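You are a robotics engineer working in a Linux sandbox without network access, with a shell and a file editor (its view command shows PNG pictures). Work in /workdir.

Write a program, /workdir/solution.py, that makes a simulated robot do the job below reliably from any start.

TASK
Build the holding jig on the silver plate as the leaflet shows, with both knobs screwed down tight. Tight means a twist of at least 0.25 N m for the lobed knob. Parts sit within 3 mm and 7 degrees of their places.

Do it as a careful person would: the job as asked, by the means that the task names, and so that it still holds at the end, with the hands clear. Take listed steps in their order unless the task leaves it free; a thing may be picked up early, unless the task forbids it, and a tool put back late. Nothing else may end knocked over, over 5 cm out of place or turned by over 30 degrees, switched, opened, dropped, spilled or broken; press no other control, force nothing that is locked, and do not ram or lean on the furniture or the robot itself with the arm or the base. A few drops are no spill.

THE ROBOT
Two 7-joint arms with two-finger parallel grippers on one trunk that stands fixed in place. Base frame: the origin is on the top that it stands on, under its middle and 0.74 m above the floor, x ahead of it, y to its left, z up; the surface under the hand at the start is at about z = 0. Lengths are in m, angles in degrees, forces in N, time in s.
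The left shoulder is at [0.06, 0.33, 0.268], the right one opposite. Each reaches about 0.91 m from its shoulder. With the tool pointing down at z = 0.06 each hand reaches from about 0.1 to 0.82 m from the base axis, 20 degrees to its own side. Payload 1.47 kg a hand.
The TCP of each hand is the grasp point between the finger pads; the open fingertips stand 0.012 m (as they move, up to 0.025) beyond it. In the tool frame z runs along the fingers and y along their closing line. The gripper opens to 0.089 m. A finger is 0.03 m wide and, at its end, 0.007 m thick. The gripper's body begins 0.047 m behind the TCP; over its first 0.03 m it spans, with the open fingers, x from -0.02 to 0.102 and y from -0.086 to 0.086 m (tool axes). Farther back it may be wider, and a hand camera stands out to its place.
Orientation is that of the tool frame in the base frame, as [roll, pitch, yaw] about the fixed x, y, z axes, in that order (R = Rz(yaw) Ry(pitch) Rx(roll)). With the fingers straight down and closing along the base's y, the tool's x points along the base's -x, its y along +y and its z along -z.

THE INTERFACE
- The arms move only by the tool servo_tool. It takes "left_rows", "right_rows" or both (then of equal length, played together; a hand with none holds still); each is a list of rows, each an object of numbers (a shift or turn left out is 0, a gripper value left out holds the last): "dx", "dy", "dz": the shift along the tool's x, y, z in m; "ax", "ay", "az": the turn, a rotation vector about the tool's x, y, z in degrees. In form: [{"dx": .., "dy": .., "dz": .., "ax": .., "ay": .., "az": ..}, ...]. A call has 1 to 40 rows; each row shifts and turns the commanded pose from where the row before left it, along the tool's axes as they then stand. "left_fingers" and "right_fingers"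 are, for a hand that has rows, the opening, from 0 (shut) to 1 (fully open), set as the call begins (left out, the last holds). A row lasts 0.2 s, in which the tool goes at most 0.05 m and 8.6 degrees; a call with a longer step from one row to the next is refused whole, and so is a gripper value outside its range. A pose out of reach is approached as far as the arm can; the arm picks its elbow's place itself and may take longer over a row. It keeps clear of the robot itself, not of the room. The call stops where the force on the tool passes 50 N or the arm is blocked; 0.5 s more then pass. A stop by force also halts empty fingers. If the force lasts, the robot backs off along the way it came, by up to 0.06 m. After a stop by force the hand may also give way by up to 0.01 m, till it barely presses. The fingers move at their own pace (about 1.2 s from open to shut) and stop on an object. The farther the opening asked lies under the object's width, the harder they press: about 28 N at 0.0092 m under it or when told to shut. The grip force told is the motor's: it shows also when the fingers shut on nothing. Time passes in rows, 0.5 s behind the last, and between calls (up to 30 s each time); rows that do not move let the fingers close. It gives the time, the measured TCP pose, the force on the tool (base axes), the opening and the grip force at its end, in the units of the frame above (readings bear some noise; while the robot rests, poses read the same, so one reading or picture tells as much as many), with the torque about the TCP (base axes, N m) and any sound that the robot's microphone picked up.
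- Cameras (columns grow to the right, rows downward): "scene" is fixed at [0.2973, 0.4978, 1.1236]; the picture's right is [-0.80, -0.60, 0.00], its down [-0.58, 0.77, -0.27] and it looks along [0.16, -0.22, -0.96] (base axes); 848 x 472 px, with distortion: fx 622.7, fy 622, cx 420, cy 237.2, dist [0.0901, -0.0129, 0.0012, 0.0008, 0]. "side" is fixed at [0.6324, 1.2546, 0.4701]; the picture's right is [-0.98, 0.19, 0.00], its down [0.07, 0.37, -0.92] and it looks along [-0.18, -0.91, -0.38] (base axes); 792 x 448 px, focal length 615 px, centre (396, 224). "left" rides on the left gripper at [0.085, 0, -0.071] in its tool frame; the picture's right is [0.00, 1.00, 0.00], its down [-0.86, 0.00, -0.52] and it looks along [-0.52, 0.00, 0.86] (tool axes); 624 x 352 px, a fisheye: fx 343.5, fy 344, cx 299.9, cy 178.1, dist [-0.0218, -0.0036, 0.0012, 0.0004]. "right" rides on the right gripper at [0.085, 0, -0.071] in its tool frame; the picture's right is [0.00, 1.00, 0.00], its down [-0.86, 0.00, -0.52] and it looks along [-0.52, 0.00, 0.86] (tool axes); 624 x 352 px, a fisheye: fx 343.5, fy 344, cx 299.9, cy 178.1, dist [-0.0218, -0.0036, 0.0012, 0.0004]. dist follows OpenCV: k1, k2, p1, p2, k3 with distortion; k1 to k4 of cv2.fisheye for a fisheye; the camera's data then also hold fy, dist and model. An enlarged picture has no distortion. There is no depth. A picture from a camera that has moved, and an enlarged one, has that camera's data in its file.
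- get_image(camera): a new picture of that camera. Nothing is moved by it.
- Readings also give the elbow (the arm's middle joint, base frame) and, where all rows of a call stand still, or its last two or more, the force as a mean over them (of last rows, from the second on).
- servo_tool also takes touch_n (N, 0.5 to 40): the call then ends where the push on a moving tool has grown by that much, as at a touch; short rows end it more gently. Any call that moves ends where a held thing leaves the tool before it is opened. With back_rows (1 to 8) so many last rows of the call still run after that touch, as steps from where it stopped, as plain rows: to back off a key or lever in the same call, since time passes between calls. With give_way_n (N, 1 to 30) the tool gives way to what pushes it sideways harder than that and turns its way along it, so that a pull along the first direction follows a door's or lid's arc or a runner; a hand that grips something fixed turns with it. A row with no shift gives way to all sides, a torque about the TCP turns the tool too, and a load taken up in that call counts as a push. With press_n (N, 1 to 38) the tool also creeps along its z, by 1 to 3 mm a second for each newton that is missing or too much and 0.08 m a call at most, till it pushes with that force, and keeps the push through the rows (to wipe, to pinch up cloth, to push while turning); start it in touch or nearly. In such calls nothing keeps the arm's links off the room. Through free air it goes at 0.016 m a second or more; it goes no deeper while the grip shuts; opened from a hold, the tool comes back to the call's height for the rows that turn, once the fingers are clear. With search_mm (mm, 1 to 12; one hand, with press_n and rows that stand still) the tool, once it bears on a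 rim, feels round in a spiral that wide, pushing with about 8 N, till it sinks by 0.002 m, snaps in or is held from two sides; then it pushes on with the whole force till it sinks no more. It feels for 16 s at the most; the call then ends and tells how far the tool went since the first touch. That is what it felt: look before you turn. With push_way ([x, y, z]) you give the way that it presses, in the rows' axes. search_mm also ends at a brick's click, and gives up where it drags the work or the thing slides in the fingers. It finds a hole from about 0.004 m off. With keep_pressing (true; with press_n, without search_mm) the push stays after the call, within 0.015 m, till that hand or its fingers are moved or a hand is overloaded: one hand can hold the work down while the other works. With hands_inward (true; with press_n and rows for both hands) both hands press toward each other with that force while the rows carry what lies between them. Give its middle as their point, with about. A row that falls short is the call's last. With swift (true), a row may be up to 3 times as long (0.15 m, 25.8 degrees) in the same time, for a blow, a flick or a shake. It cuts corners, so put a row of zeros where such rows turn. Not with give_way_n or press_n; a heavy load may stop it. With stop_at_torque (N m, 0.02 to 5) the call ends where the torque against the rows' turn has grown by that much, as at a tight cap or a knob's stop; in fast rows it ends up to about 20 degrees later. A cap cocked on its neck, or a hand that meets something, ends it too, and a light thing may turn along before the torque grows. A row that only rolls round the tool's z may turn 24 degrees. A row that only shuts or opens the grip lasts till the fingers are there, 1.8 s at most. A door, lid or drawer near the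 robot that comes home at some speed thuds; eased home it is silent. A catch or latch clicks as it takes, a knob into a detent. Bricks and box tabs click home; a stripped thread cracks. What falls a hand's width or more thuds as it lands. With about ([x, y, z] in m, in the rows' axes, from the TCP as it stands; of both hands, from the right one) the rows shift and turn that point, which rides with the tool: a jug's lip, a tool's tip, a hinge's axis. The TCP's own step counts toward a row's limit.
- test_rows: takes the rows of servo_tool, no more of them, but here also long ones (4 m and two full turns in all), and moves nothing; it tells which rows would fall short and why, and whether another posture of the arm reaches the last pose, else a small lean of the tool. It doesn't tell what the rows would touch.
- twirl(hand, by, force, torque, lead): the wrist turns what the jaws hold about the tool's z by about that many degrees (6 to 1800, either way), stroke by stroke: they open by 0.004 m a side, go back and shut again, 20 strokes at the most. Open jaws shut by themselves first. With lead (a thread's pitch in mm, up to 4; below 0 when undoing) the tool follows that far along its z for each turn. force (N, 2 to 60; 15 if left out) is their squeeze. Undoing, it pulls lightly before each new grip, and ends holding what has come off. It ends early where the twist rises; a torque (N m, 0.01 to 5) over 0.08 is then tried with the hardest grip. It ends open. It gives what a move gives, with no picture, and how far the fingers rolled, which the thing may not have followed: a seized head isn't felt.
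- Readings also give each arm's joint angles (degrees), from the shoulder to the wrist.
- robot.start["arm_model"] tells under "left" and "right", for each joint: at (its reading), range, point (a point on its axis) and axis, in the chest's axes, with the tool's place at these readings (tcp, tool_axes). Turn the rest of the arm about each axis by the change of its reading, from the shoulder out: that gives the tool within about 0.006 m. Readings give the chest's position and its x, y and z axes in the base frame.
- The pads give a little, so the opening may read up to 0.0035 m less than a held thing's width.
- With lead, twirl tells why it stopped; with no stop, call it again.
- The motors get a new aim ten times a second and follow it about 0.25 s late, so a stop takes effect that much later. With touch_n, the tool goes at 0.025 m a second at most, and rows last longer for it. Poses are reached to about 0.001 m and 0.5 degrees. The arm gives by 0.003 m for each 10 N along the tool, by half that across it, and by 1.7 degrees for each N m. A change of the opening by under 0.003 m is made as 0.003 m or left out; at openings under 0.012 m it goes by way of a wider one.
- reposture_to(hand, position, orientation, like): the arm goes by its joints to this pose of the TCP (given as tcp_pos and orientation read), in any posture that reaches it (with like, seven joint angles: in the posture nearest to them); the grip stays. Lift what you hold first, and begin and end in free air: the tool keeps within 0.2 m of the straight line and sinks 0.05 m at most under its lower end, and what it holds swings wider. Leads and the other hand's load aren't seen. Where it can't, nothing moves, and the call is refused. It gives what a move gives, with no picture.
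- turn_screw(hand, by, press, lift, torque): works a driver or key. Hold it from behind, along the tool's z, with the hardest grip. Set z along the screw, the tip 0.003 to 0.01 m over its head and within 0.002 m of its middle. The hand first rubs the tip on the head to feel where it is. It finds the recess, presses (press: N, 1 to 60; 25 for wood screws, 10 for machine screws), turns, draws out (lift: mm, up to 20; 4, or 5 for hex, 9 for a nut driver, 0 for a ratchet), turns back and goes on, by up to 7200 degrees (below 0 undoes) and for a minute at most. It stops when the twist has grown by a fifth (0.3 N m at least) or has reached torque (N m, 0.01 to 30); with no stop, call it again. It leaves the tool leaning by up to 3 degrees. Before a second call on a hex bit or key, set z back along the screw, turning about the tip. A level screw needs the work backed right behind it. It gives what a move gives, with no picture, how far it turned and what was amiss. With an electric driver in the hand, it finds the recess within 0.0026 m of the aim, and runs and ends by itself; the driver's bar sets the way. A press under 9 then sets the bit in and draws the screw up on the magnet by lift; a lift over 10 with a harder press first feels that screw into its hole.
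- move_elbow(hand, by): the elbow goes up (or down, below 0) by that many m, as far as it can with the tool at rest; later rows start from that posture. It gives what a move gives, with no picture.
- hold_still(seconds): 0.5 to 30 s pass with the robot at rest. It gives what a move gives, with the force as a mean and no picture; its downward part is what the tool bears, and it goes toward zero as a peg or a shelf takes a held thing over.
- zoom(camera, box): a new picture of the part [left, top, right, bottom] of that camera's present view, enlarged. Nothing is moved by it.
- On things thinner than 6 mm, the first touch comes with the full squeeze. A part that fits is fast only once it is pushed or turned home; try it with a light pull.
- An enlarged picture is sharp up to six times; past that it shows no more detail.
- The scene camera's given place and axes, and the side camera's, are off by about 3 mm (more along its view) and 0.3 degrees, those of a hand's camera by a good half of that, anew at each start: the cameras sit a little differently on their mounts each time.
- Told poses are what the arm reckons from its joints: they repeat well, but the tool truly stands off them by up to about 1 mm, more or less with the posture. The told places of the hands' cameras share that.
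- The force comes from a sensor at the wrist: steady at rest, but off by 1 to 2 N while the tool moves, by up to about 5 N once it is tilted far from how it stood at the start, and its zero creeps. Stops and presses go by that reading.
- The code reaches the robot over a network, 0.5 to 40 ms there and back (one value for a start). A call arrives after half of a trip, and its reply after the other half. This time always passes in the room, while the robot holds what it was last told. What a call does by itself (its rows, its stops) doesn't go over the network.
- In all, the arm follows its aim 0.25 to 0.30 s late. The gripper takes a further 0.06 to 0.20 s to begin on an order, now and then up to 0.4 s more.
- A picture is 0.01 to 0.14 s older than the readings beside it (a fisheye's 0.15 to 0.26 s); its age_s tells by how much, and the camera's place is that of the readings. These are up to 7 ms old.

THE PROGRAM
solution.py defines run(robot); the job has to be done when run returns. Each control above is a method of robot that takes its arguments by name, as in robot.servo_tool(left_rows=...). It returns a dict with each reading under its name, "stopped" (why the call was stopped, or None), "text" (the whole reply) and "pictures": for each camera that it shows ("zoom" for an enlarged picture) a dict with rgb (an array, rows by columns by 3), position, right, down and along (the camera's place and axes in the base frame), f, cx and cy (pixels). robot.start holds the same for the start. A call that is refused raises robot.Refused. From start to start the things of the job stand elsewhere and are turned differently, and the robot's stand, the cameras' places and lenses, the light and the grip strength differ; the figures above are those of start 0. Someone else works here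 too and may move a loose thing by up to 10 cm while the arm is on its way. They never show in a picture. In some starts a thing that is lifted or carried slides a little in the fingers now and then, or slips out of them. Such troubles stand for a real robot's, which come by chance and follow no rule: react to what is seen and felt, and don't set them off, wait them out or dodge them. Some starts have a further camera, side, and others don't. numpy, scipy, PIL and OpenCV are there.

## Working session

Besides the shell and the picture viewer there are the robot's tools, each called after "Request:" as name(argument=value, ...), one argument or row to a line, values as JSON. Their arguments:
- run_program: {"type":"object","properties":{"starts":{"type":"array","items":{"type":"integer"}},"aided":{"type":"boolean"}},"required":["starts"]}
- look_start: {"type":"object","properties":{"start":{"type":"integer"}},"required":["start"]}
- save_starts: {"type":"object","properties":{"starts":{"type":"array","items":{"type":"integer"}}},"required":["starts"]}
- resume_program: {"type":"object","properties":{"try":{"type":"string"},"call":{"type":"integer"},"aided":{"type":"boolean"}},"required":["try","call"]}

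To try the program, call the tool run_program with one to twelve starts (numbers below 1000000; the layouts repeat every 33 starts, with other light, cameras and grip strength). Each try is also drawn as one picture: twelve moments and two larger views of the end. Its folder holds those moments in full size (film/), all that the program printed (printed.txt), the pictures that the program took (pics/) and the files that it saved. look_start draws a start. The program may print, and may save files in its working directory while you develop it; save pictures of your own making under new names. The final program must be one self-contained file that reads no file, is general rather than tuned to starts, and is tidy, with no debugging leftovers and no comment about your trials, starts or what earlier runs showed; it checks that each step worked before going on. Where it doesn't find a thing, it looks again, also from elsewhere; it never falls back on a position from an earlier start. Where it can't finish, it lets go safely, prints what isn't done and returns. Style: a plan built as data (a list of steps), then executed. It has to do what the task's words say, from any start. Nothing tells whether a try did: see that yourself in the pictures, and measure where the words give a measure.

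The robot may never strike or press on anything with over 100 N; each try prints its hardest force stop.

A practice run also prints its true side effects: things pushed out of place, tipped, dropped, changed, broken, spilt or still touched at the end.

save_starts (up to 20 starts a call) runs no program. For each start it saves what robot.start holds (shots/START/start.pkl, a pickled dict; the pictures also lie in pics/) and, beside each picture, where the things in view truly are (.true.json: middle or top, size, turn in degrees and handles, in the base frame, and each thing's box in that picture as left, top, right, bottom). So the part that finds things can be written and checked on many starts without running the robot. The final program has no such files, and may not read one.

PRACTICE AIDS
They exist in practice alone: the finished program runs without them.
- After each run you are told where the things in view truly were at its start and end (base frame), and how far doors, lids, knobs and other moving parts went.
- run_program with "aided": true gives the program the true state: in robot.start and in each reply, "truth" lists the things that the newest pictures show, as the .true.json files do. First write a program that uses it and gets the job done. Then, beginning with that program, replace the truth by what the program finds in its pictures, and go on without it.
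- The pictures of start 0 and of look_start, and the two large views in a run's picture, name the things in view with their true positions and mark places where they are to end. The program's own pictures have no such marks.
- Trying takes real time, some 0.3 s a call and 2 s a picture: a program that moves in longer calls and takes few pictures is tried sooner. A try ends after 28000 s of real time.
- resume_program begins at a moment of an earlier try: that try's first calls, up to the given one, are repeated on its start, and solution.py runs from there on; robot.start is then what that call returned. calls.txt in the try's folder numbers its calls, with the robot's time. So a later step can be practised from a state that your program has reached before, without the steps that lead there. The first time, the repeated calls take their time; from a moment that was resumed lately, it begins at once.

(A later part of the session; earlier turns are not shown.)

View /workdir/runs/015_start38/film.png

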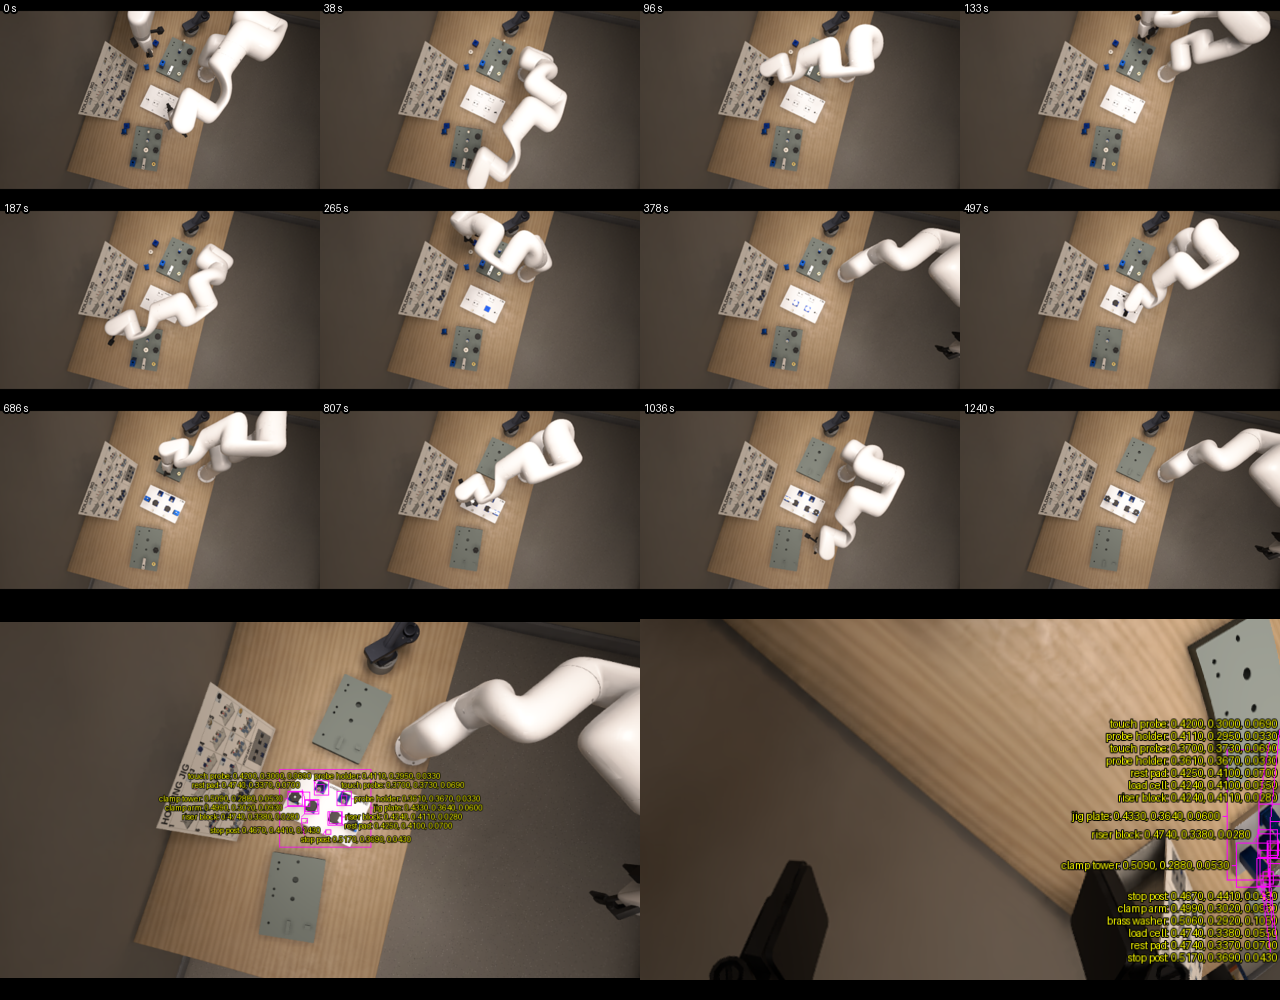

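```bash
cd /workdir && wc -l src/*.py && cat src/a_geometry.py src/b_models.py
```

```text
   261 src/a_geometry.py
   219 src/b_models.py
   271 src/c_vision.py
   183 src/d_layout.py
   331 src/e_planning.py
   138 src/f_arm.py
   346 src/g_bench.py
   425 src/h_fitter.py
  2174 total
"""Builds the holding jig on the silver plate, in the order of the leaflet.

Every thing on the bench has a small solid model.  Models are fitted to the edges in the hand
camera's pictures, grasps and paths are checked against a height map made of the same models,
and parts are seated by feel.  The left arm does the work; the right arm keeps out of its way.
"""
from contextlib import suppress
from dataclasses import dataclass
from functools import cache, cached_property, lru_cache
from itertools import product

import cv2
import numpy as np
from scipy.ndimage import maximum_filter1d
from scipy.optimize import least_squares
from scipy.spatial import ConvexHull, KDTree
from scipy.spatial.transform import Rotation

MM = 0.001
UP = np.array([0.0, 0.0, 1.0])


class Setback(Exception):
    """A step did not work out and may be tried again."""


# ---------------------------------------------------------------------------------------------
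# Poses (4 x 4 matrices) and solid models
# ---------------------------------------------------------------------------------------------

def shift(x=0.0, y=0.0, z=0.0):
    pose = np.eye(4)
    pose[:3, 3] = x, y, z
    return pose


def at(x=0.0, y=0.0, z=0.0):
    """A shift given in millimetres."""
    return shift(x * MM, y * MM, z * MM)


def spin(rotation_vector):
    pose = np.eye(4)
    pose[:3, :3] = cv2.Rodrigues(np.asarray(rotation_vector, float))[0]
    return pose


def turn(axis, degrees, about=np.zeros(3)):
    rotation = spin(np.eye(3)["xyz".index(axis)] * np.radians(degrees))
    rotation[:3, 3] = about - rotation[:3, :3] @ about
    return rotation


def inverse(pose):
    result = np.eye(4)
    result[:3, :3] = pose[:3, :3].T
    result[:3, 3] = -pose[:3, :3].T @ pose[:3, 3]
    return result


def carry(pose, points):
    return np.asarray(points) @ pose[:3, :3].T + pose[:3, 3]


def unit(vectors):
    vectors = np.asarray(vectors, float)
    return vectors / (np.linalg.norm(vectors, axis=-1, keepdims=True) + 1e-12)


def angle_between(a, b):
    return np.degrees(np.arccos(np.clip(unit(a) @ unit(b), -1.0, 1.0)))


def rotation_onto(a, b):
    """The least rotation vector (radians) that turns direction a into direction b."""
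    return Rotation.align_vectors([b], [a])[0].as_rotvec()


def rotation_between(a, b):
    """Rotation vector (radians, in a's axes) that turns pose a into pose b."""
    return Rotation.from_matrix(a[:3, :3].T @ b[:3, :3]).as_rotvec()


def apart(a, b):
    """The distance (millimetres) and the angle (degrees) between two poses."""
    return (np.linalg.norm(a[:3, 3] - b[:3, 3]) / MM,
            np.degrees(np.linalg.norm(rotation_between(a, b))))


def blend(a, b, share):
    return shift(*share * (b[:3, 3] - a[:3, 3])) @ a @ spin(share * rotation_between(a, b))


def flattened(pose):
    """A pose set level on the bench."""
    return shift(*pose[:2, 3]) @ turn("z", np.degrees(np.arctan2(pose[1, 0], pose[0, 0])))


def nudge(pose, pivot, step):
    """The pose shifted by step[:3] and turned by step[3:] about a point."""
    return shift(*(pivot + step[:3])) @ spin(step[3:]) @ shift(*-pivot) @ pose


def spread(starts, ends, spacing):
    """Points along line segments, and for each point the index of its segment."""
    counts = np.maximum(1, np.round(np.linalg.norm(ends - starts, axis=1) / spacing)).astype(int)
    index = np.repeat(np.arange(len(starts)), counts)
    along = (np.arange(len(index)) - (np.cumsum(counts) - counts)[index] + 0.5) / counts[index]
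    return starts[index] + along[:, None] * (ends - starts)[index], index


class Solid:
    """A nearly convex body, skinned over a stack of rings that are given in millimetres."""

    def __init__(self, rings, colour, pose=np.eye(4)):
        self.rings = carry(pose, np.asarray(rings, float) * MM)
        self.colour = colour
        self.corners = self.rings.reshape(-1, 3)
        hull = ConvexHull(self.corners)
        self.planes = np.unique(hull.equations.round(6), axis=0)
        self.volume = hull.volume
        self.centre = (self.corners.min(0) + self.corners.max(0)) / 2
        self.radius = np.linalg.norm(self.corners - self.centre, axis=1).max()

    def segments(self):
        """The mesh's edges: starts, ends, and the normals of the faces on either side."""
        rings, middle = self.rings, self.corners.mean(0)
        ahead = np.roll(rings, -1, axis=1)
        sides = unit(np.cross(ahead[1:] - rings[:-1], rings[1:] - ahead[:-1]))
        sides *= np.sign(np.sum(sides * (rings[1:] - middle), axis=-1, keepdims=True))
        cap = unit(np.cross(rings[0], ahead[0]).sum(0))
        cap = np.broadcast_to(cap * np.sign(cap @ (rings[0].mean(0) - middle)), rings[:1].shape)
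        faces = np.concatenate([cap, sides, -cap])
        pairs = ((rings, rings[:-1]), (ahead, rings[1:]), (faces[:-1], sides),
                 (faces[1:], np.roll(sides, 1, axis=1)))
        return [np.concatenate(pair).reshape(-1, 3) for pair in pairs]

    def skin(self, spacing):
        """Points all over the surface."""
        rings = self.rings
        stack = np.concatenate([rings[:1] * 0 + rings[0].mean(0), rings,
                                rings[:1] * 0 + rings[-1].mean(0)])
        loops = []
        for a, b in zip(stack[:-1], stack[1:]):
            count = int(np.linalg.norm(b - a, axis=1).max() / spacing) + 2
            loops.extend(np.linspace(a, b, count))
        loops = np.array(loops)
        points = spread(loops.reshape(-1, 3), np.roll(loops, -1, axis=1).reshape(-1, 3), spacing)[0]
        points = np.vstack([self.corners, points])
        return points[np.unique(np.round(points / (0.7 * spacing)), axis=0, return_index=True)[1]]

    def crossed(self, origins, rays, first=0.0, last=1.0):
        """Which of the lines origin + t * ray run through the solid for first < t < last."""
        depth = origins @ self.planes[:, :3].T + self.planes[:, 3] + 0.2 * MM
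        rate = rays @ self.planes[:, :3].T
        t = -depth / np.where(np.abs(rate) < 1e-12, 1e-12, rate)
        enter = np.where(rate <= -1e-12, t, first).max(1, initial=first)
        leave = np.where(rate > -1e-12, t, last).min(1, initial=last)
        return enter < leave


def circle(radius, z, count=32):
    angles = np.arange(count) * 2 * np.pi / count
    return np.c_[radius * np.cos(angles), radius * np.sin(angles), np.full(count, float(z))]


def rod(radius, low, high, colour, chamfers=(0, 0), pose=np.eye(4)):
    """A cylinder along z, with chamfers at its lower and upper end."""
    below, above = chamfers
    profile = [(radius - below, low), (radius, low + below), (radius, high - above),
               (radius - above, high)]
    count = 32 if radius > 4.5 else 16
    return Solid([circle(r, z, count) for r, z in dict.fromkeys(profile)], colour, pose)


def slab(outline, low, high, colour, pose=np.eye(4)):
    """A polygon in the xy plane, drawn out from one height to another."""
    return Solid([[(x, y, z) for x, y in outline] for z in (low, high)], colour, pose)


def block(xs, ys, zs, colour, pose=np.eye(4), corner=0):
    """A box whose upright edges may be rounded."""
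    arc = np.linspace(0, 90, 5 if corner else 1)
    centres = [(xs[1] - corner, ys[1] - corner), (xs[0] + corner, ys[1] - corner),
               (xs[0] + corner, ys[0] + corner), (xs[1] - corner, ys[0] + corner)]
    outline = [(x + corner * np.cos(a), y + corner * np.sin(a))
               for i, (x, y) in enumerate(centres) for a in np.radians(90 * i + arc)]
    return slab(outline, *zs, colour, pose)


def dowel(x):
    """A steel pin under a part's foot."""
    return rod(3, -11, 0, "metal", (1.5, 0), at(x))


def bore(radius, chamfer, pose):
    """The rims of a hole that opens along the z axis of a pose."""
    rims = [circle(radius + chamfer, 0), circle(radius, -chamfer)]
    return [(carry(pose, rim * MM), pose[:3, 2]) for rim in rims[:2 if chamfer else 1]]


class Model:
    """Solids and hole rims, with points along their edges for matching to pictures."""

    def __init__(self, solids, rims=(), spacing=1.5 * MM):
        self.solids = solids
        self.corners = np.vstack([solid.corners for solid in solids])
        self.centre = (self.corners.min(0) + self.corners.max(0)) / 2
        self.radius = np.linalg.norm(self.corners - self.centre, axis=1).max()
        self.small = self.radius < 60 * MM
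        groups = [solid.segments() for solid in solids]
        groups += [[rim, np.roll(rim, -1, axis=0)] + [np.tile(normal, (len(rim), 1))] * 2
                   for rim, normal in rims]
        owner = np.concatenate([np.full(len(group[0]), i) for i, group in enumerate(groups)])
        starts, ends, left, right = (np.vstack(column) for column in zip(*groups))
        self.points, index = spread(starts, ends, spacing)
        self.seg = (index, starts, ends)  # DEV
        self.tangents = unit(ends - starts)[index]
        self.left, self.right, self.owner = left[index], right[index], owner[index]
        self.is_rim = self.owner >= len(solids)
        self.is_crease = np.sum(self.left * self.right, axis=1) < np.cos(np.radians(28))
        length = np.linalg.norm(ends - starts, axis=1) / np.bincount(index)
        self.share = np.minimum(length[index] / spacing, 1.0)

    @cached_property
    def skin(self):
        return np.vstack([solid.skin(3 * MM) for solid in self.solids])

    def hides(self, points, rays, first=0.0, last=1.0, owner=None):
        """Which lines of sight (in the model's frame) the solids block, but for a point's own."""
        hidden = np.zeros(len(points), bool)
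        directions = unit(rays)
        for i, solid in enumerate(self.solids):
            near = np.linalg.norm(np.cross(solid.centre - points, directions), axis=1) < solid.radius
            near &= ~hidden if owner is None else ~hidden & (owner != i)
            if near.any():
                hidden[near] = solid.crossed(points[near], rays[near], first, last)
        return hidden


@dataclass(eq=False)
class Thing:
    """A model at a pose in the base frame; for a part of the jig, also its kind."""
    model: Model
    pose: np.ndarray
    part: "Part" = None

    @property
    def centre(self):
        return carry(self.pose, self.model.centre)

    def hides(self, points, eye):
        back = inverse(self.pose)
        points = carry(back, points)
        return self.model.hides(points, carry(back, eye) - points)

    def holds(self, points, depth):
        """Which points lie at least so deep within the thing."""
        points = carry(inverse(self.pose), points)
        return np.any([(points @ solid.planes[:, :3].T + solid.planes[:, 3]).max(1) < -depth
                       for solid in self.model.solids], axis=0)


# ---------------------------------------------------------------------------------------------
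# The things of the job (all sizes in millimetres)
# ---------------------------------------------------------------------------------------------

UNDERSIDE = turn("x", 180)
HALF_TURN = turn("z", 180)
ROUND = [turn("z", angle) for angle in range(0, 360, 15)]


@dataclass(eq=False)
class Part:
    """A kind of part.  Its origin lies at its foot, and it goes in against its z axis."""
    name: str
    model: Model
    nest: np.ndarray    # its pose in a parts tray
    entry: float        # how far above its seat it first meets what takes it
    grips: list         # (solid, frame): that solid can be held along the y axis of that frame
    twins: tuple = (np.eye(4),)  # the motions that leave it looking the same
    slack: float = 0.0  # how far above its seat it is let go, to slide home by itself
    lookalikes: tuple = ()  # the motions that leave it looking nearly the same
    pitch: float = 0.0  # of its thread, if it is screwed on

    def at(self, pose):
        return Thing(self.model, pose, self)

    @cached_property
    def centre_of_mass(self):
        solids = self.model.solids
        masses = [solid.volume * (2.5 if solid.colour == "metal" else 1) for solid in solids]
        return np.average([solid.corners.mean(0) for solid in solids], 0, masses)

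    @cached_property
    def hull(self):
        """The corners on which it can lie, measured from its centre of mass."""
        return self.model.corners[ConvexHull(self.model.corners).vertices] - self.centre_of_mass

    @cached_property
    def rests(self):
        """The ways it can lie on a level surface: for each, the upward direction in every twin."""
        planes = np.unique(ConvexHull(self.hull).equations.round(5), axis=0)
        rests = []
        for plane in planes[np.argsort(-planes[:, 3])]:
            up = -plane[:3]
            stands = (planes[:, :3] @ (up * plane[3]) + planes[:, 3]).max() < 0.05 * MM
            if stands and all(angle_between(others, up).min() > 12 for others in rests):
                rests.append(np.array(self.twins)[:, :3, :3] @ up)
        return np.array(rests)

    @cached_property
    def basins(self):
        """Upward directions all round, and the rest into which it topples from each."""
        count = np.arange(4000) + 0.5
        z, longitude = count / 2000 - 1, count * np.pi * (1 + 5 ** 0.5)
        tree = KDTree(np.c_[np.c_[np.cos(longitude), np.sin(longitude)] * np.sqrt(1 - z * z)[:, None], z])
        near = tree.query(tree.data, 12)[1]
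        lower = near[range(len(near)), (tree.data @ self.hull.T).min(1)[near].argmax(1)]
        for _ in range(8):
            lower = lower[lower]
        return tree, (self.rests @ tree.data[lower].T).max(1).argmax(0)

    def topple(self, ups):
        """The rests into which it settles from upward directions, and what then points up."""
        tree, rests = self.basins
        rests = rests[tree.query(ups)[1]]
        twins = np.einsum("...ti,...i->...t", self.rests[rests], ups).argmax(-1)
        return rests, self.rests[rests, twins]

    def settled(self, pose):
        """The pose in which it comes to lie when it is let go just over the bench."""
        up = pose[:3, :3] @ self.topple(pose[2, :3])[1]
        corners = carry(pose, self.model.corners)
        pose = nudge(pose, corners[corners[:, 2].argmin()], np.r_[0, 0, 0, rotation_onto(up, UP)])
        return shift(z=-carry(pose, self.model.corners)[:, 2].min()) @ pose


def laid(model, axes):
    """The pose with these axes in which a model touches z = 0, its middle over the origin."""
    pose = np.eye(4)
    pose[:3, :3] = axes
    pose[:3, 3] = -(axes @ model.centre)
    pose[2, 3] = -(model.corners @ axes[2]).min()
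    return pose


def across(frames, solid=0):
    return [(solid, frame) for frame in frames]


def lobes(z, inset):
    angles = np.arange(48) * np.pi / 24
    ring = circle(1, z, 48)
    ring[:, :2] *= (17.5 - inset + 1.37 * np.cos(6 * angles))[:, None]
    return ring


HOLDER_BLOCK = at(0, -5.1, 12.1) @ turn("x", -20)
HOLDER_MOUTH = HOLDER_BLOCK @ at(z=26.2)

POST = Part(
    "stop post",
    Model([rod(7.5, 0, 62, "pale", (1.5, 1.5)), rod(4, -11.7, 0, "metal", (1.5, 0))]),
    nest=at(123, 0, 22.4), entry=12, grips=across(ROUND[:1]), twins=ROUND)
RISER = Part(
    "riser block",
    Model([block((-18, 18), (-18, 18), (0, 30), "blue"), dowel(-11), dowel(11)],
          bore(6.4, 1.2, at(z=30))),
    nest=at(100, 64, 22.4), entry=11, grips=across(ROUND[::6]), twins=ROUND[::12],
    lookalikes=ROUND[6:7])
CELL = Part(
    "load cell",
    Model([rod(16, 0, 5, "metal", (1.1, 0)), rod(16, 5, 10, "metal"),
           rod(16, 10, 15, "metal", (0, 1.1)), rod(5, 15, 22, "metal", (0, 1.5)),
           rod(6, -9, 0, "metal", (1.5, 0))]),
    nest=at(0, 0, 22.4), entry=9, grips=across(ROUND[:1]), twins=ROUND)
PAD = Part(
    "rest pad",
    Model([rod(20, 0, 13, "black", (0, 1.5))], bore(5.4, 1.5, UNDERSIDE)),
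    nest=at(96, -64, 22.4), entry=7, grips=across(ROUND[:1]), twins=ROUND)
HOLDER = Part(
    "probe holder",
    Model([block((-14.9, 14.9), (-14, 14), (0, 26.2), "blue", HOLDER_BLOCK),
           block((-18, 18), (-20.1, 17.9), (0, 6.8), "blue"),
           slab([(6.8, -18.1), (6.8, 8), (16.8, -18.1)], -14.5, 14.5, "blue", turn("y", -90)),
           dowel(-11), dowel(11)], bore(9.5, 1.7, HOLDER_MOUTH)),
    nest=at(12, 66, 22.4), entry=11,
    grips=across(HOLDER_BLOCK @ ROUND[::6]) + across(ROUND[::6], solid=1))
PROBE = Part(
    "touch probe",
    Model([rod(9, 0, 53, "blue", (1.8, 0)), rod(8, 53, 64, "metal", (0, 1)),
           rod(4, 64, 74, "metal", (0, 2))]),
    nest=at(63, 0, 4.4), entry=20, grips=across(ROUND[:1]), twins=ROUND)
TOWER = Part(
    "clamp tower",
    Model([block((-24.1, 11.9), (-15, 15), (0, 72), "blue"), dowel(-15),
           rod(2.5, 72, 80.8, "metal", (0, 1), at(-15))],
          bore(4.5, 1.7, at(z=72)) + bore(4.5, 1.7, UNDERSIDE)),
    nest=at(-72, 66, 22.4), entry=102, grips=across(ROUND[::6]))
ARM = Part(
    "clamp arm",
    Model([block((-22.3, 46.4), (-8.9, 8.9), (0, 12), "metal", corner=2.5),
           rod(5, -6, 0, "blue", (1.1, 0), at(39.7))],
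          [rim for face in (at(z=12), UNDERSIDE)
           for rim in bore(4.7, 1, face) + bore(2.9, 1, at(-15) @ face)]),
    nest=at(-98, 0, 29.4), entry=30,
    grips=across(ROUND[::6] + [turn("x", 90), turn("x", -90)]))
WASHER = Part(
    "brass washer",
    Model([rod(11.5, 0, 6, "metal", (0.5, 0.5))],
          bore(4.5, 1, at(z=6)) + bore(4.5, 1, UNDERSIDE), spacing=MM),
    nest=at(-80, -64, 29.4), entry=18, grips=across(ROUND[:1]),
    twins=ROUND + [twin @ at(z=6) @ UNDERSIDE for twin in ROUND], slack=3)
KNOB = Part(
    "lobed knob",
    Model([Solid([lobes(9, 1.9), lobes(10.9, 0), lobes(19.8, 0), lobes(21.7, 1.9)], "black"),
           rod(8.75, 0, 9, "black")]),
    nest=at(8, -64, 22.4) @ turn("z", 30), entry=12, grips=across(ROUND[2:3]), twins=ROUND[::4],
    slack=8, pitch=1.25)
PARTS = [POST, RISER, CELL, PAD, HOLDER, PROBE, TOWER, ARM, WASHER, KNOB]

PLATE_HOLES = [(44, 71, 5), (33, 18, 4), (55, 18, 4), (115, 18, 4), (33, -57, 4), (55, -57, 4)]
PLATE = Model(
    [block((-135, 135), (-85, 85), (0, 18), "pale")]
    + [rod(4, 18, 120, "metal", (0, 1.5), at(x, 18)) for x in (-100, 100)],
    [rim for x, y, radius in PLATE_HOLES for side in (-1, 1)
     for rim in bore(radius, 0, at(side * x, y, 18))], spacing=2.5 * MM)
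TRAY_HOLES = [(1, 66, 3.7), (23, 66, 3.7), (89, 64, 3.7), (111, 64, 3.7), (0, 0, 6.7)]
TRAY = Model([block((-126.6, 143.1), (-92, 91.7), (0, 22.4), "green", corner=4)],
             [rim for x, y, radius in TRAY_HOLES for rim in bore(radius, 0, at(x, y, 22.4))],
             spacing=3 * MM)
LEAFLET = Model([block((-208, 208), (-154, 154), (-4, 0), "pale", turn("x", 60) @ at(y=154))],
                spacing=8 * MM)
LEAFLET_AND_WALL = Model([block((-218, 218), (0, 320), (-4, 10), "pale", turn("x", 60)),
                          block((-1000, 1000), (135, 600), (0, 950), "pale")], spacing=1)
ROBOT = Model([rod(64, 0, 88, "pale"), block((-125, 84), (-32, 32), (85, 116), "black"),
               block((-140, 24), (-24, 24), (116, 400), "black")]
              + [rod(70, 0, 350, "pale", pose=at(60, y)) for y in (-330, 330)], spacing=1)
UNKNOWN = Model([rod(36, 0, 55, "pale")], spacing=1)

FULL_OPENING = 88.8
HAND_BODY = [block((-21, 21), (-53, 53), (-75, -47), "pale"),
             block((-56, 30), (-53, 53), (-120, -75), "pale"),
             block((72, 110), (-15, 15), (-100, -60), "black")]
HAND_CAMERA = at(85, 0, -71) @ turn("y", -31.1) @ turn("z", 90)


def fingertip(opening):
    """How far the fingertips stand beyond the TCP; the fingers swing out on links."""
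    return np.sqrt(55 ** 2 - (35.465 - (FULL_OPENING - opening) / 2) ** 2) - 30


@cache
def fingers(opening):
    """The fingers and their links in the tool frame."""
    tip, half = fingertip(opening), opening / 2
    pad = [(tip - 39, -15.5), (tip - 4, -15.5), (tip - 1.2, -14.3), (tip, -11.5),
           (tip, 11.5), (tip - 1.2, 14.3), (tip - 4, 15.5), (tip - 39, 15.5)]
    knuckle = min(half + 52, 86)
    link = [(tip - 38, half + 4), (tip - 39, half + 19), (tip - 54, half + 35),
            (tip - 64, knuckle), (-85, knuckle), (-85, 10), (tip - 60, half - 4)]
    solids = []
    for side in (np.eye(4), HALF_TURN):
        across = side @ turn("y", -90)
        solids += [slab(pad, half, half + 6.6, "black", across @ turn("x", -90)),
                   block((-9.5, 9.5), (half + 6, half + 13.7), (tip - 48, tip - 8), "black", side),
                   slab(link, -14, 14, "black", across)]
    return Model(solids, spacing=1)


@cache
def hand_points(*openings):
    """Points on the hand and wrist, in the tool frame, for keeping them clear of things."""
    solids = [(solid, 13) for solid in HAND_BODY]
    solids += [(solid, 9) for solid in fingers(max(openings)).solids[2::3]]
    solids += [(solid, 6) for solid in fingers(max(openings)).solids[1::3]]
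    solids += [(solid, 6) for opening in openings for solid in fingers(opening).solids[::3]]
    points = [solid.skin(spacing * MM) for solid, spacing in solids]
    return np.vstack(points + [circle(66, z, 16) * MM for z in (-200, -250, -300)])
```

```bash
cd /workdir && cat src/e_planning.py
```

```text
# ---------------------------------------------------------------------------------------------
# What the left arm can reach without touching anything
# ---------------------------------------------------------------------------------------------

SHOULDER = np.array([0.06, 0.33, 0.268])
UPPER_ARM = np.array([52.5, 0, 293])
FOREARM = np.array([-77.5, 0, 342.5])
WRIST = np.array([-76, 0, 246.8])
TOOL_DOWN = turn("y", 180)
MAX_LEAN = 62

# For the seven joints and the span from shoulder to wrist: limit, easy range, limit.
POSTURE_LIMITS = np.array([
    (-170, -150, 150, 170), (-100, -80, 90, 105), (-2, -1, 1, 2), (0, 10, 160, 173),
    (-115, -55, 55, 115), (14, 35, 135, 160), (-152, -100, 100, 152), (0, 0.1, 0.59, 0.641)])


def tool_pose(joints):
    q = joints
    return (shift(*SHOULDER) @ turn("z", -q[0]) @ turn("y", q[1]) @ turn("z", -q[2]) @ at(*UPPER_ARM)
            @ turn("y", q[3]) @ at(*FOREARM) @ turn("z", -q[4]) @ turn("y", q[5]) @ at(*WRIST)
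            @ turn("z", 180 - q[6]))


def postures(poses):
    """Joint angles for many tool poses with the elbow straight up, and where the wrist then is."""
    def dot(a, b):
        return np.sum(a * b, axis=1)

    upper, fore = np.linalg.norm(UPPER_ARM) * MM, np.linalg.norm(FOREARM) * MM
    along = poses[:, :3, 2]
    flange = poses[:, :3, 3] - WRIST[2] * MM * along - SHOULDER
    outward = flange * (1, 1, 0)
    outward = unit(outward - along * dot(outward, along)[:, None])
    for _ in range(10):
        wrist = flange + WRIST[0] * MM * outward
        span = np.linalg.norm(wrist, axis=1)
        bearing = np.arctan2(wrist[:, 1], wrist[:, 0])
        rise = np.arctan2(np.hypot(wrist[:, 0], wrist[:, 1]), wrist[:, 2])
        near, far = (np.arccos(np.clip((a * a + span ** 2 - b * b) / (2 * a * span), -1, 1))
                     for a, b in ((upper, fore), (fore, upper)))
        lift = rise - near - np.arctan2(UPPER_ARM[0], UPPER_ARM[2])
        slope = rise + far - np.arctan2(FOREARM[0], FOREARM[2])
        forearm = np.c_[np.sin(slope) * np.cos(bearing), np.sin(slope) * np.sin(bearing), np.cos(slope)]
        hinge = unit(np.cross(forearm, along))
        outward = unit(outward - np.cross(hinge, along))
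    across = np.c_[-np.sin(bearing), np.cos(bearing), 0 * bearing]
    twist = np.arctan2(dot(np.cross(across, hinge), forearm), dot(across, hinge))
    roll = np.arctan2(dot(np.cross(poses[:, :3, 1], hinge), along), -dot(hinge, poses[:, :3, 1]))
    bend = np.arccos(np.clip(dot(forearm, along), -1, 1))
    return np.degrees(np.c_[-bearing, lift, 0 * lift, slope - lift, -twist, bend, -roll]), SHOULDER + wrist


def strain(joints, wrists):
    """How near postures come to the arm's limits; infinite beyond them."""
    values = np.c_[joints, np.linalg.norm(wrists - SHOULDER, axis=1)]
    lowest, low, high, highest = POSTURE_LIMITS.T
    excess = np.maximum(np.maximum((values - high) / (highest - high), (values - low) / (lowest - low)), 0)
    return np.where(excess.max(1) < 1, 3 * np.sum(excess ** 2, axis=1), np.inf)


def shifted(poses, offsets):
    poses = poses.copy()
    poses[..., :3, 3] += offsets
    return poses


def carry_all(poses, points):
    poses = poses.astype(np.float32)
    return (poses[:, :3, :3] @ points.T.astype(np.float32) + poses[:, :3, 3:]).transpose(0, 2, 1)


FINE, COARSE = Grid(1 * MM), Grid(4 * MM)


@lru_cache(maxsize=200)
def footprint(solid, pose_entries):
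    """The cells of the fine grid around a solid, and the height of its top over each."""
    pose = np.reshape(pose_entries, (4, 4))
    cells = FINE.cells(carry(pose, solid.corners))
    low, high = np.clip([cells.min(0), cells.max(0) + 1], 0, FINE.shape[::-1]).astype(int)
    x, y = (FINE.origin[i] + (np.arange(low[i], high[i]) + 0.5) * FINE.cell for i in (0, 1))
    top, bottom = np.full((len(y), len(x)), 1.0), np.full((len(y), len(x)), -1.0)
    for a, b, c, d in solid.planes @ inverse(pose):
        height = -(a * x + b * y[:, None] + d) / (c if abs(c) > 1e-6 else 1e-6)
        if c > -1e-6:
            top = np.minimum(top, height)
        else:
            bottom = np.maximum(bottom, height)
    return np.s_[low[1]:high[1], low[0]:high[0]], np.where(top > bottom, top, 0).astype(np.float32)


class Terrain:
    """The height of whatever stands highest over each place of the bench."""

    def __init__(self, things, base=0.0, shunned=()):
        self.shunned = shunned
        self.heights = np.full(FINE.shape, base, np.float32)
        self.widened = {}
        for thing in things:
            for solid in thing.model.solids:
                cells, top = footprint(solid, tuple(thing.pose.flat))
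                self.heights[cells] = np.maximum(self.heights[cells], top)

    def floor(self, points, radius):
        """The greatest height within a radius (millimetres) of each point."""
        grid = FINE if radius < 6 else COARSE
        if radius not in self.widened:
            heights = self.heights
            if grid is COARSE:
                heights = cv2.dilate(heights, np.ones((4, 4)))[2::4, 2::4]
            self.widened[radius] = cv2.dilate(heights, disc(radius * MM / grid.cell)).ravel()
        return self.widened[radius][grid.index(points)]

    def headroom(self, poses, points, radius):
        """For each pose, the least height of the points above the terrain."""
        room = np.empty(len(poses))
        for i in range(0, len(poses), 300):
            places = carry_all(poses[i:i + 300], points)
            room[i:i + 300] = (places[..., 2] - self.floor(places, radius)).min(1)
        return room

    def effort(self, poses):
        """The strain of tool poses; infinite also where the wrist would touch something."""
        joints, wrists = postures(poses)
        costs = np.where(wrists[:, 2] - self.floor(wrists, 70) > 0.075, strain(joints, wrists), np.inf)
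        for pose in self.shunned:
            distances = np.linalg.norm(poses[:, :3, 3] - pose[:3, 3], axis=1)
            turns = np.linalg.norm(poses[:, :3, :3] - pose[:3, :3], axis=(1, 2))
            costs += 4 * np.exp(-(distances / 0.08) ** 2 - (turns / 0.7) ** 2)
        return costs


HOVER = 60 * MM
FINGER_PLAY = 5


@dataclass
class Grasps:
    """Ways to hold a part: tool poses in its frame, with finger openings (millimetres) and costs."""
    poses: np.ndarray
    widths: np.ndarray
    openings: np.ndarray
    costs: np.ndarray

    def __getitem__(self, index):
        return Grasps(*(column[index] for column in vars(self).values()))


@cache
def grasps_of(part):
    found = []
    skin = np.vstack([solid.skin(1.5 * MM) for solid in part.model.solids])
    for (solid, grip), pitch in product(part.grips, range(0, 360, 10)):
        frame = grip @ TOOL_DOWN @ turn("y", pitch)
        sides = carry(inverse(frame), part.model.solids[solid].corners)[:, 1]
        frame = frame @ shift(y=(sides.max() + sides.min()) / 2)
        width = np.ptp(sides) / MM
        points = carry(inverse(frame), skin) / MM
        weight = carry(inverse(frame), part.centre_of_mass) / MM
        outside = np.abs(points[:, 1]) - width / 2
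        face, proud = points[np.abs(outside) < 0.4][:, ::2], points[outside > 0.8][:, ::2]
        opening = width + 2 * max(outside.max(), 0) + 2 * FINGER_PLAY
        for aside in (0, -7, 7, -14, 14):
            x = weight[0] + aside
            strip = face[np.abs(face[:, 0] - x) < 12]
            for bite in (3.5, 5, 7, 9, 11.5, 15, 19, 24, 30) if len(strip) > 0.2 * len(face) else ():
                tip = strip[:, 1].min() + bite
                held = strip[strip[:, 1] < tip]
                if (tip > strip[:, 1].max() + 7 or points[:, 2].min() < tip - 58
                        or np.any((np.abs(proud[:, 0] - x) < 18) & (proud[:, 1] < tip + 2.5))):
                    break
                lever = np.linalg.norm(held.mean(0) - weight[::2])
                cost = (30 / bite + lever / 15 + abs(held[:, 0].mean() - x) / 8 + abs(aside) / 20
                        + 1.5 * (1 - len(held) / len(face)))
                found.append((frame @ at(x, 0, tip - fingertip(width)), round(width), round(opening), cost))
    return Grasps(*map(np.array, zip(*found)))


def way_out(tools, axis):
    """The direction nearest to an axis in which open fingers can leave what lies between them."""
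    closing = tools[..., :3, 1]
    return unit(axis - closing * (closing @ axis)[..., None])


def rate_grasps(grasps, poses, terrain, axis=UP, rise=HOVER, wanted=True):
    """The cost of each grasp (columns) when its part has each of the poses (rows)."""
    tools = np.array(poses)[:, None] @ grasps.poses
    lean = np.degrees(np.arccos(np.clip(-tools[..., 2, 2], -1, 1)))
    usable = wanted & (lean < MAX_LEAN) & (np.abs(tools[..., :3, 1] @ axis) < 0.5)
    costs = np.full(usable.shape, np.inf)
    for width, opening in set(zip(grasps.widths, grasps.openings)):
        chosen = usable & (grasps.widths == width) & (grasps.openings == opening)
        tool, points = tools[chosen], hand_points(int(width), int(opening))
        way = way_out(tool, axis)
        cost = (lean[chosen] / 32) ** 2 + 8 * np.abs(tool[:, :3, 1] @ axis) ** 2
        cost += np.maximum(terrain.effort(tool), terrain.effort(shifted(tool, rise * way)))
        checks = [(points[::8], 0, 2, np.inf), (points, 0, 2, np.inf), (points, 0, 4, 1.5),
                  (points[::2], 0, 8, 0.6), (points[::2], 0.02, 4, 2.0), (points[::2], 0.045, 8, 2.0)]
        for sample_points, height, radius, price in checks:
            left = np.flatnonzero(np.isfinite(cost))
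            room = terrain.headroom(shifted(tool[left], height * way[left]), sample_points, radius)
            cost[left[room < 2 * MM]] += price
        costs[chosen] = cost
    return costs


LEANS = np.arange(-45, 61, 5)
LEANING = np.array([turn("y", lean) @ TOOL_DOWN for lean in LEANS])


def layings(part, grasps):
    """What comes of setting a part on an open bench, for each grasp (rows) and lean (columns).

    Gives the rest into which it settles, by how many degrees it topples, and how far it falls.
    """
    ups = (grasps.poses[:, :3, :3] @ LEANING[:, 2, :3].T).transpose(0, 2, 1)
    rests, settled = part.topple(ups)
    topples = np.degrees(np.arccos(np.clip(np.sum(ups * settled, axis=-1), -1, 1)))
    room = np.einsum("gli,gi->gl", ups, grasps.poses[:, :3, 3] - part.centre_of_mass)
    room -= np.column_stack([(ups[:, i] @ part.hull.T).min(1) for i in range(len(LEANS))])
    for width, opening in set(zip(grasps.widths, grasps.openings)):
        lowest = (hand_points(int(width), int(opening)) @ LEANING[:, 2, :3].T).min(0)
        room[(grasps.widths == width) & (grasps.openings == opening)] += lowest
    return rests, topples, np.maximum(2.5 * MM - room, 0)


def laying_cost(topples, falls):
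    return 7 + topples / 4 + falls / (1.5 * MM)


def regrasping(part, seat_costs):
    """The least cost of getting a part to its seat, by way of the bench as often as need be.

    Gives that cost once it is held with each grasp, and for taking it from each rest with each.
    """
    grasps = grasps_of(part)
    rests, topples, falls = layings(part, grasps)
    leaning = (LEANS / 32) ** 2
    picks = np.where((topples < 6) & (falls == 0), leaning + grasps.costs[:, None], 100)
    picks = np.array([np.where(rests == rest, picks, 100).min(1) for rest in range(len(part.rests))])
    onward = np.minimum(seat_costs, np.full(len(rests), 100))
    for _ in range(4):
        later = (picks + onward).min(1)[rests]
        onward = np.minimum(onward, (laying_cost(topples, falls) + leaning + later).min(1))
    return onward, picks + onward


def plan_laying(part, grasp, prospects, spot, terrain):
    """The best pose in which to let go of a part at a free spot, and what all will then cost."""
    rests, topples, falls = (table[0] for table in layings(part, grasp))
    costs, options = laying_cost(topples, falls), []
    for i in np.argsort(costs + (LEANS / 32) ** 2 + prospects.min(1)[rests])[:8]:
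        pose = laid(part.model, (LEANING[i] @ inverse(grasp.poses[0]))[:3, :3])
        places = shift(*spot) @ np.array(ROUND[::2])
        goals = places @ shift(z=falls[i]) @ pose
        best = np.argsort(prospects[rests[i]])[:30]
        lying = (places @ part.settled(pose))[:, None] @ np.array(part.twins)
        later = rate_grasps(grasps_of(part)[best], lying.reshape(-1, 4, 4), terrain)
        later = (later + prospects[rests[i], best]).reshape(len(goals), -1).min(1)
        totals = rate_grasps(grasp, goals, terrain)[:, 0] + costs[i] + np.minimum(later, 150)
        options.append((totals.min(), goals[totals.argmin()]))
    return min(options, key=lambda option: option[0])


def route(start, roll, goal, terrain, points):
    """The shortest of several paths between two tool poses that clear the terrain.

    Each moves the joints evenly, draws the arm in on the way, and is no higher than need be.
    """
    first, last = postures(np.array([start, goal]))[0]
    first[6] += 360 * round((roll - first[6]) / 360)
    count = int(np.abs((last - first) * (1.4, 1.4, 1, 1.4, 1, 1, 0.6)).max() / 1.5) + 2
    plain = np.array([start, *map(tool_pose, np.linspace(first, last, count + 2)[1:-1]), goal])
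    inward = unit((SHOULDER - plain[:, :3, 3]) * (1, 1, 0))
    inward *= np.minimum(2.5 * np.sin(np.linspace(0, np.pi, len(plain))), 1)[:, None]
    options = []
    for tuck in (0, 0.04, 0.1, 0.18, 0.26, -0.05):
        path = shifted(plain, tuck * inward)
        for _ in range(2):
            wide, close = (np.maximum(0.018 - terrain.headroom(path, points, r), 0) for r in (20, 4))
            heights = maximum_filter1d(path[:, 2, 3] + np.where(wide < 0.25, wide, close), 3)
            path[:, 2, 3] = np.minimum(np.maximum.accumulate(heights),
                                       np.maximum.accumulate(heights[::-1])[::-1])
            wrists = postures(path)[1] - SHOULDER
            excess = np.maximum(np.linalg.norm(wrists, axis=1) - POSTURE_LIMITS[7, 3], 0)
            path = shifted(path, -1.1 * excess[:, None] * unit(wrists * (1, 1, 0)))
        if path[:, 2, 3].max() < 0.5:
            places = np.vstack([start[:3, 3], path[:, :3, 3], goal[:3, 3]])
            cost = np.linalg.norm(np.diff(places, axis=0) * (1, 1, 2), axis=1).sum()
            cost += np.minimum(strain(*postures(path)), 10).mean() / 10 + 2 * np.mean(wide > 0.25)
            if terrain.headroom(path, points, 2).min() > 0:
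                options.append((cost, path))
    if not options:
        raise Setback("there is no free way for the arm")
    return [*min(options, key=lambda option: option[0])[1], goal]


def plan_drag(thing, terrain, overview):
    """Where the shut fingertips can bear on a part, and a pull that takes it into the open."""
    middle = carry(thing.pose, thing.part.centre_of_mass)
    skin = carry(thing.pose, thing.model.skin)
    top = shift(*middle[:2], Terrain([thing]).floor(middle[None], 5)[0])
    leans = np.tile((0, 15, -15, 30, -30, 45, -45), len(ROUND))
    tools = np.array([top @ heading @ turn("y", lean) @ TOOL_DOWN @ at(z=-fingertip(0))
                      for heading, lean in zip(np.repeat(ROUND, 7, axis=0), leans)])
    options = []
    for heading, length in product(ROUND, (0.04, 0.07)):
        pull, stages = length * heading[:3, 0], np.linspace(0, 1, 5)
        costs = terrain.effort(tools) + terrain.effort(shifted(tools, pull)) + np.abs(leans) / 15 + 20 * length
        for stage in stages:
            costs[terrain.headroom(shifted(tools, stage * pull), hand_points(0)[::2], 3) < 2 * MM] = np.inf
            costs += 40 * np.mean(terrain.floor(skin + stage * pull, 0) > skin[:, 2] + 2 * MM)
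        end = (middle + pull)[None]
        for radius in (20, 30, 45, 60, 80):
            costs += 2 * (terrain.floor(end, radius) > skin[:, 2].min() + 3 * MM)
        costs += 20 * ~overview.on_bench(end, 0.04)
        options.append((costs.min(), tools[costs.argmin()], pull))
    cost, tool, pull = min(options, key=lambda option: option[0])
    if np.isinf(cost):
        raise Setback(f"the {thing.part.name} lies out of reach")
    return tool, pull


def viewpoints(target, distance, slants):
    """Tool poses whose camera looks at a point, from all sides, at these angles to the vertical."""
    eye = np.array([shift(*target) @ heading @ turn("y", -slant) @ TOOL_DOWN @ turn("z", 90)
                    @ shift(z=-distance) for heading in ROUND for slant in slants])
    return eye @ inverse(HAND_CAMERA)
```

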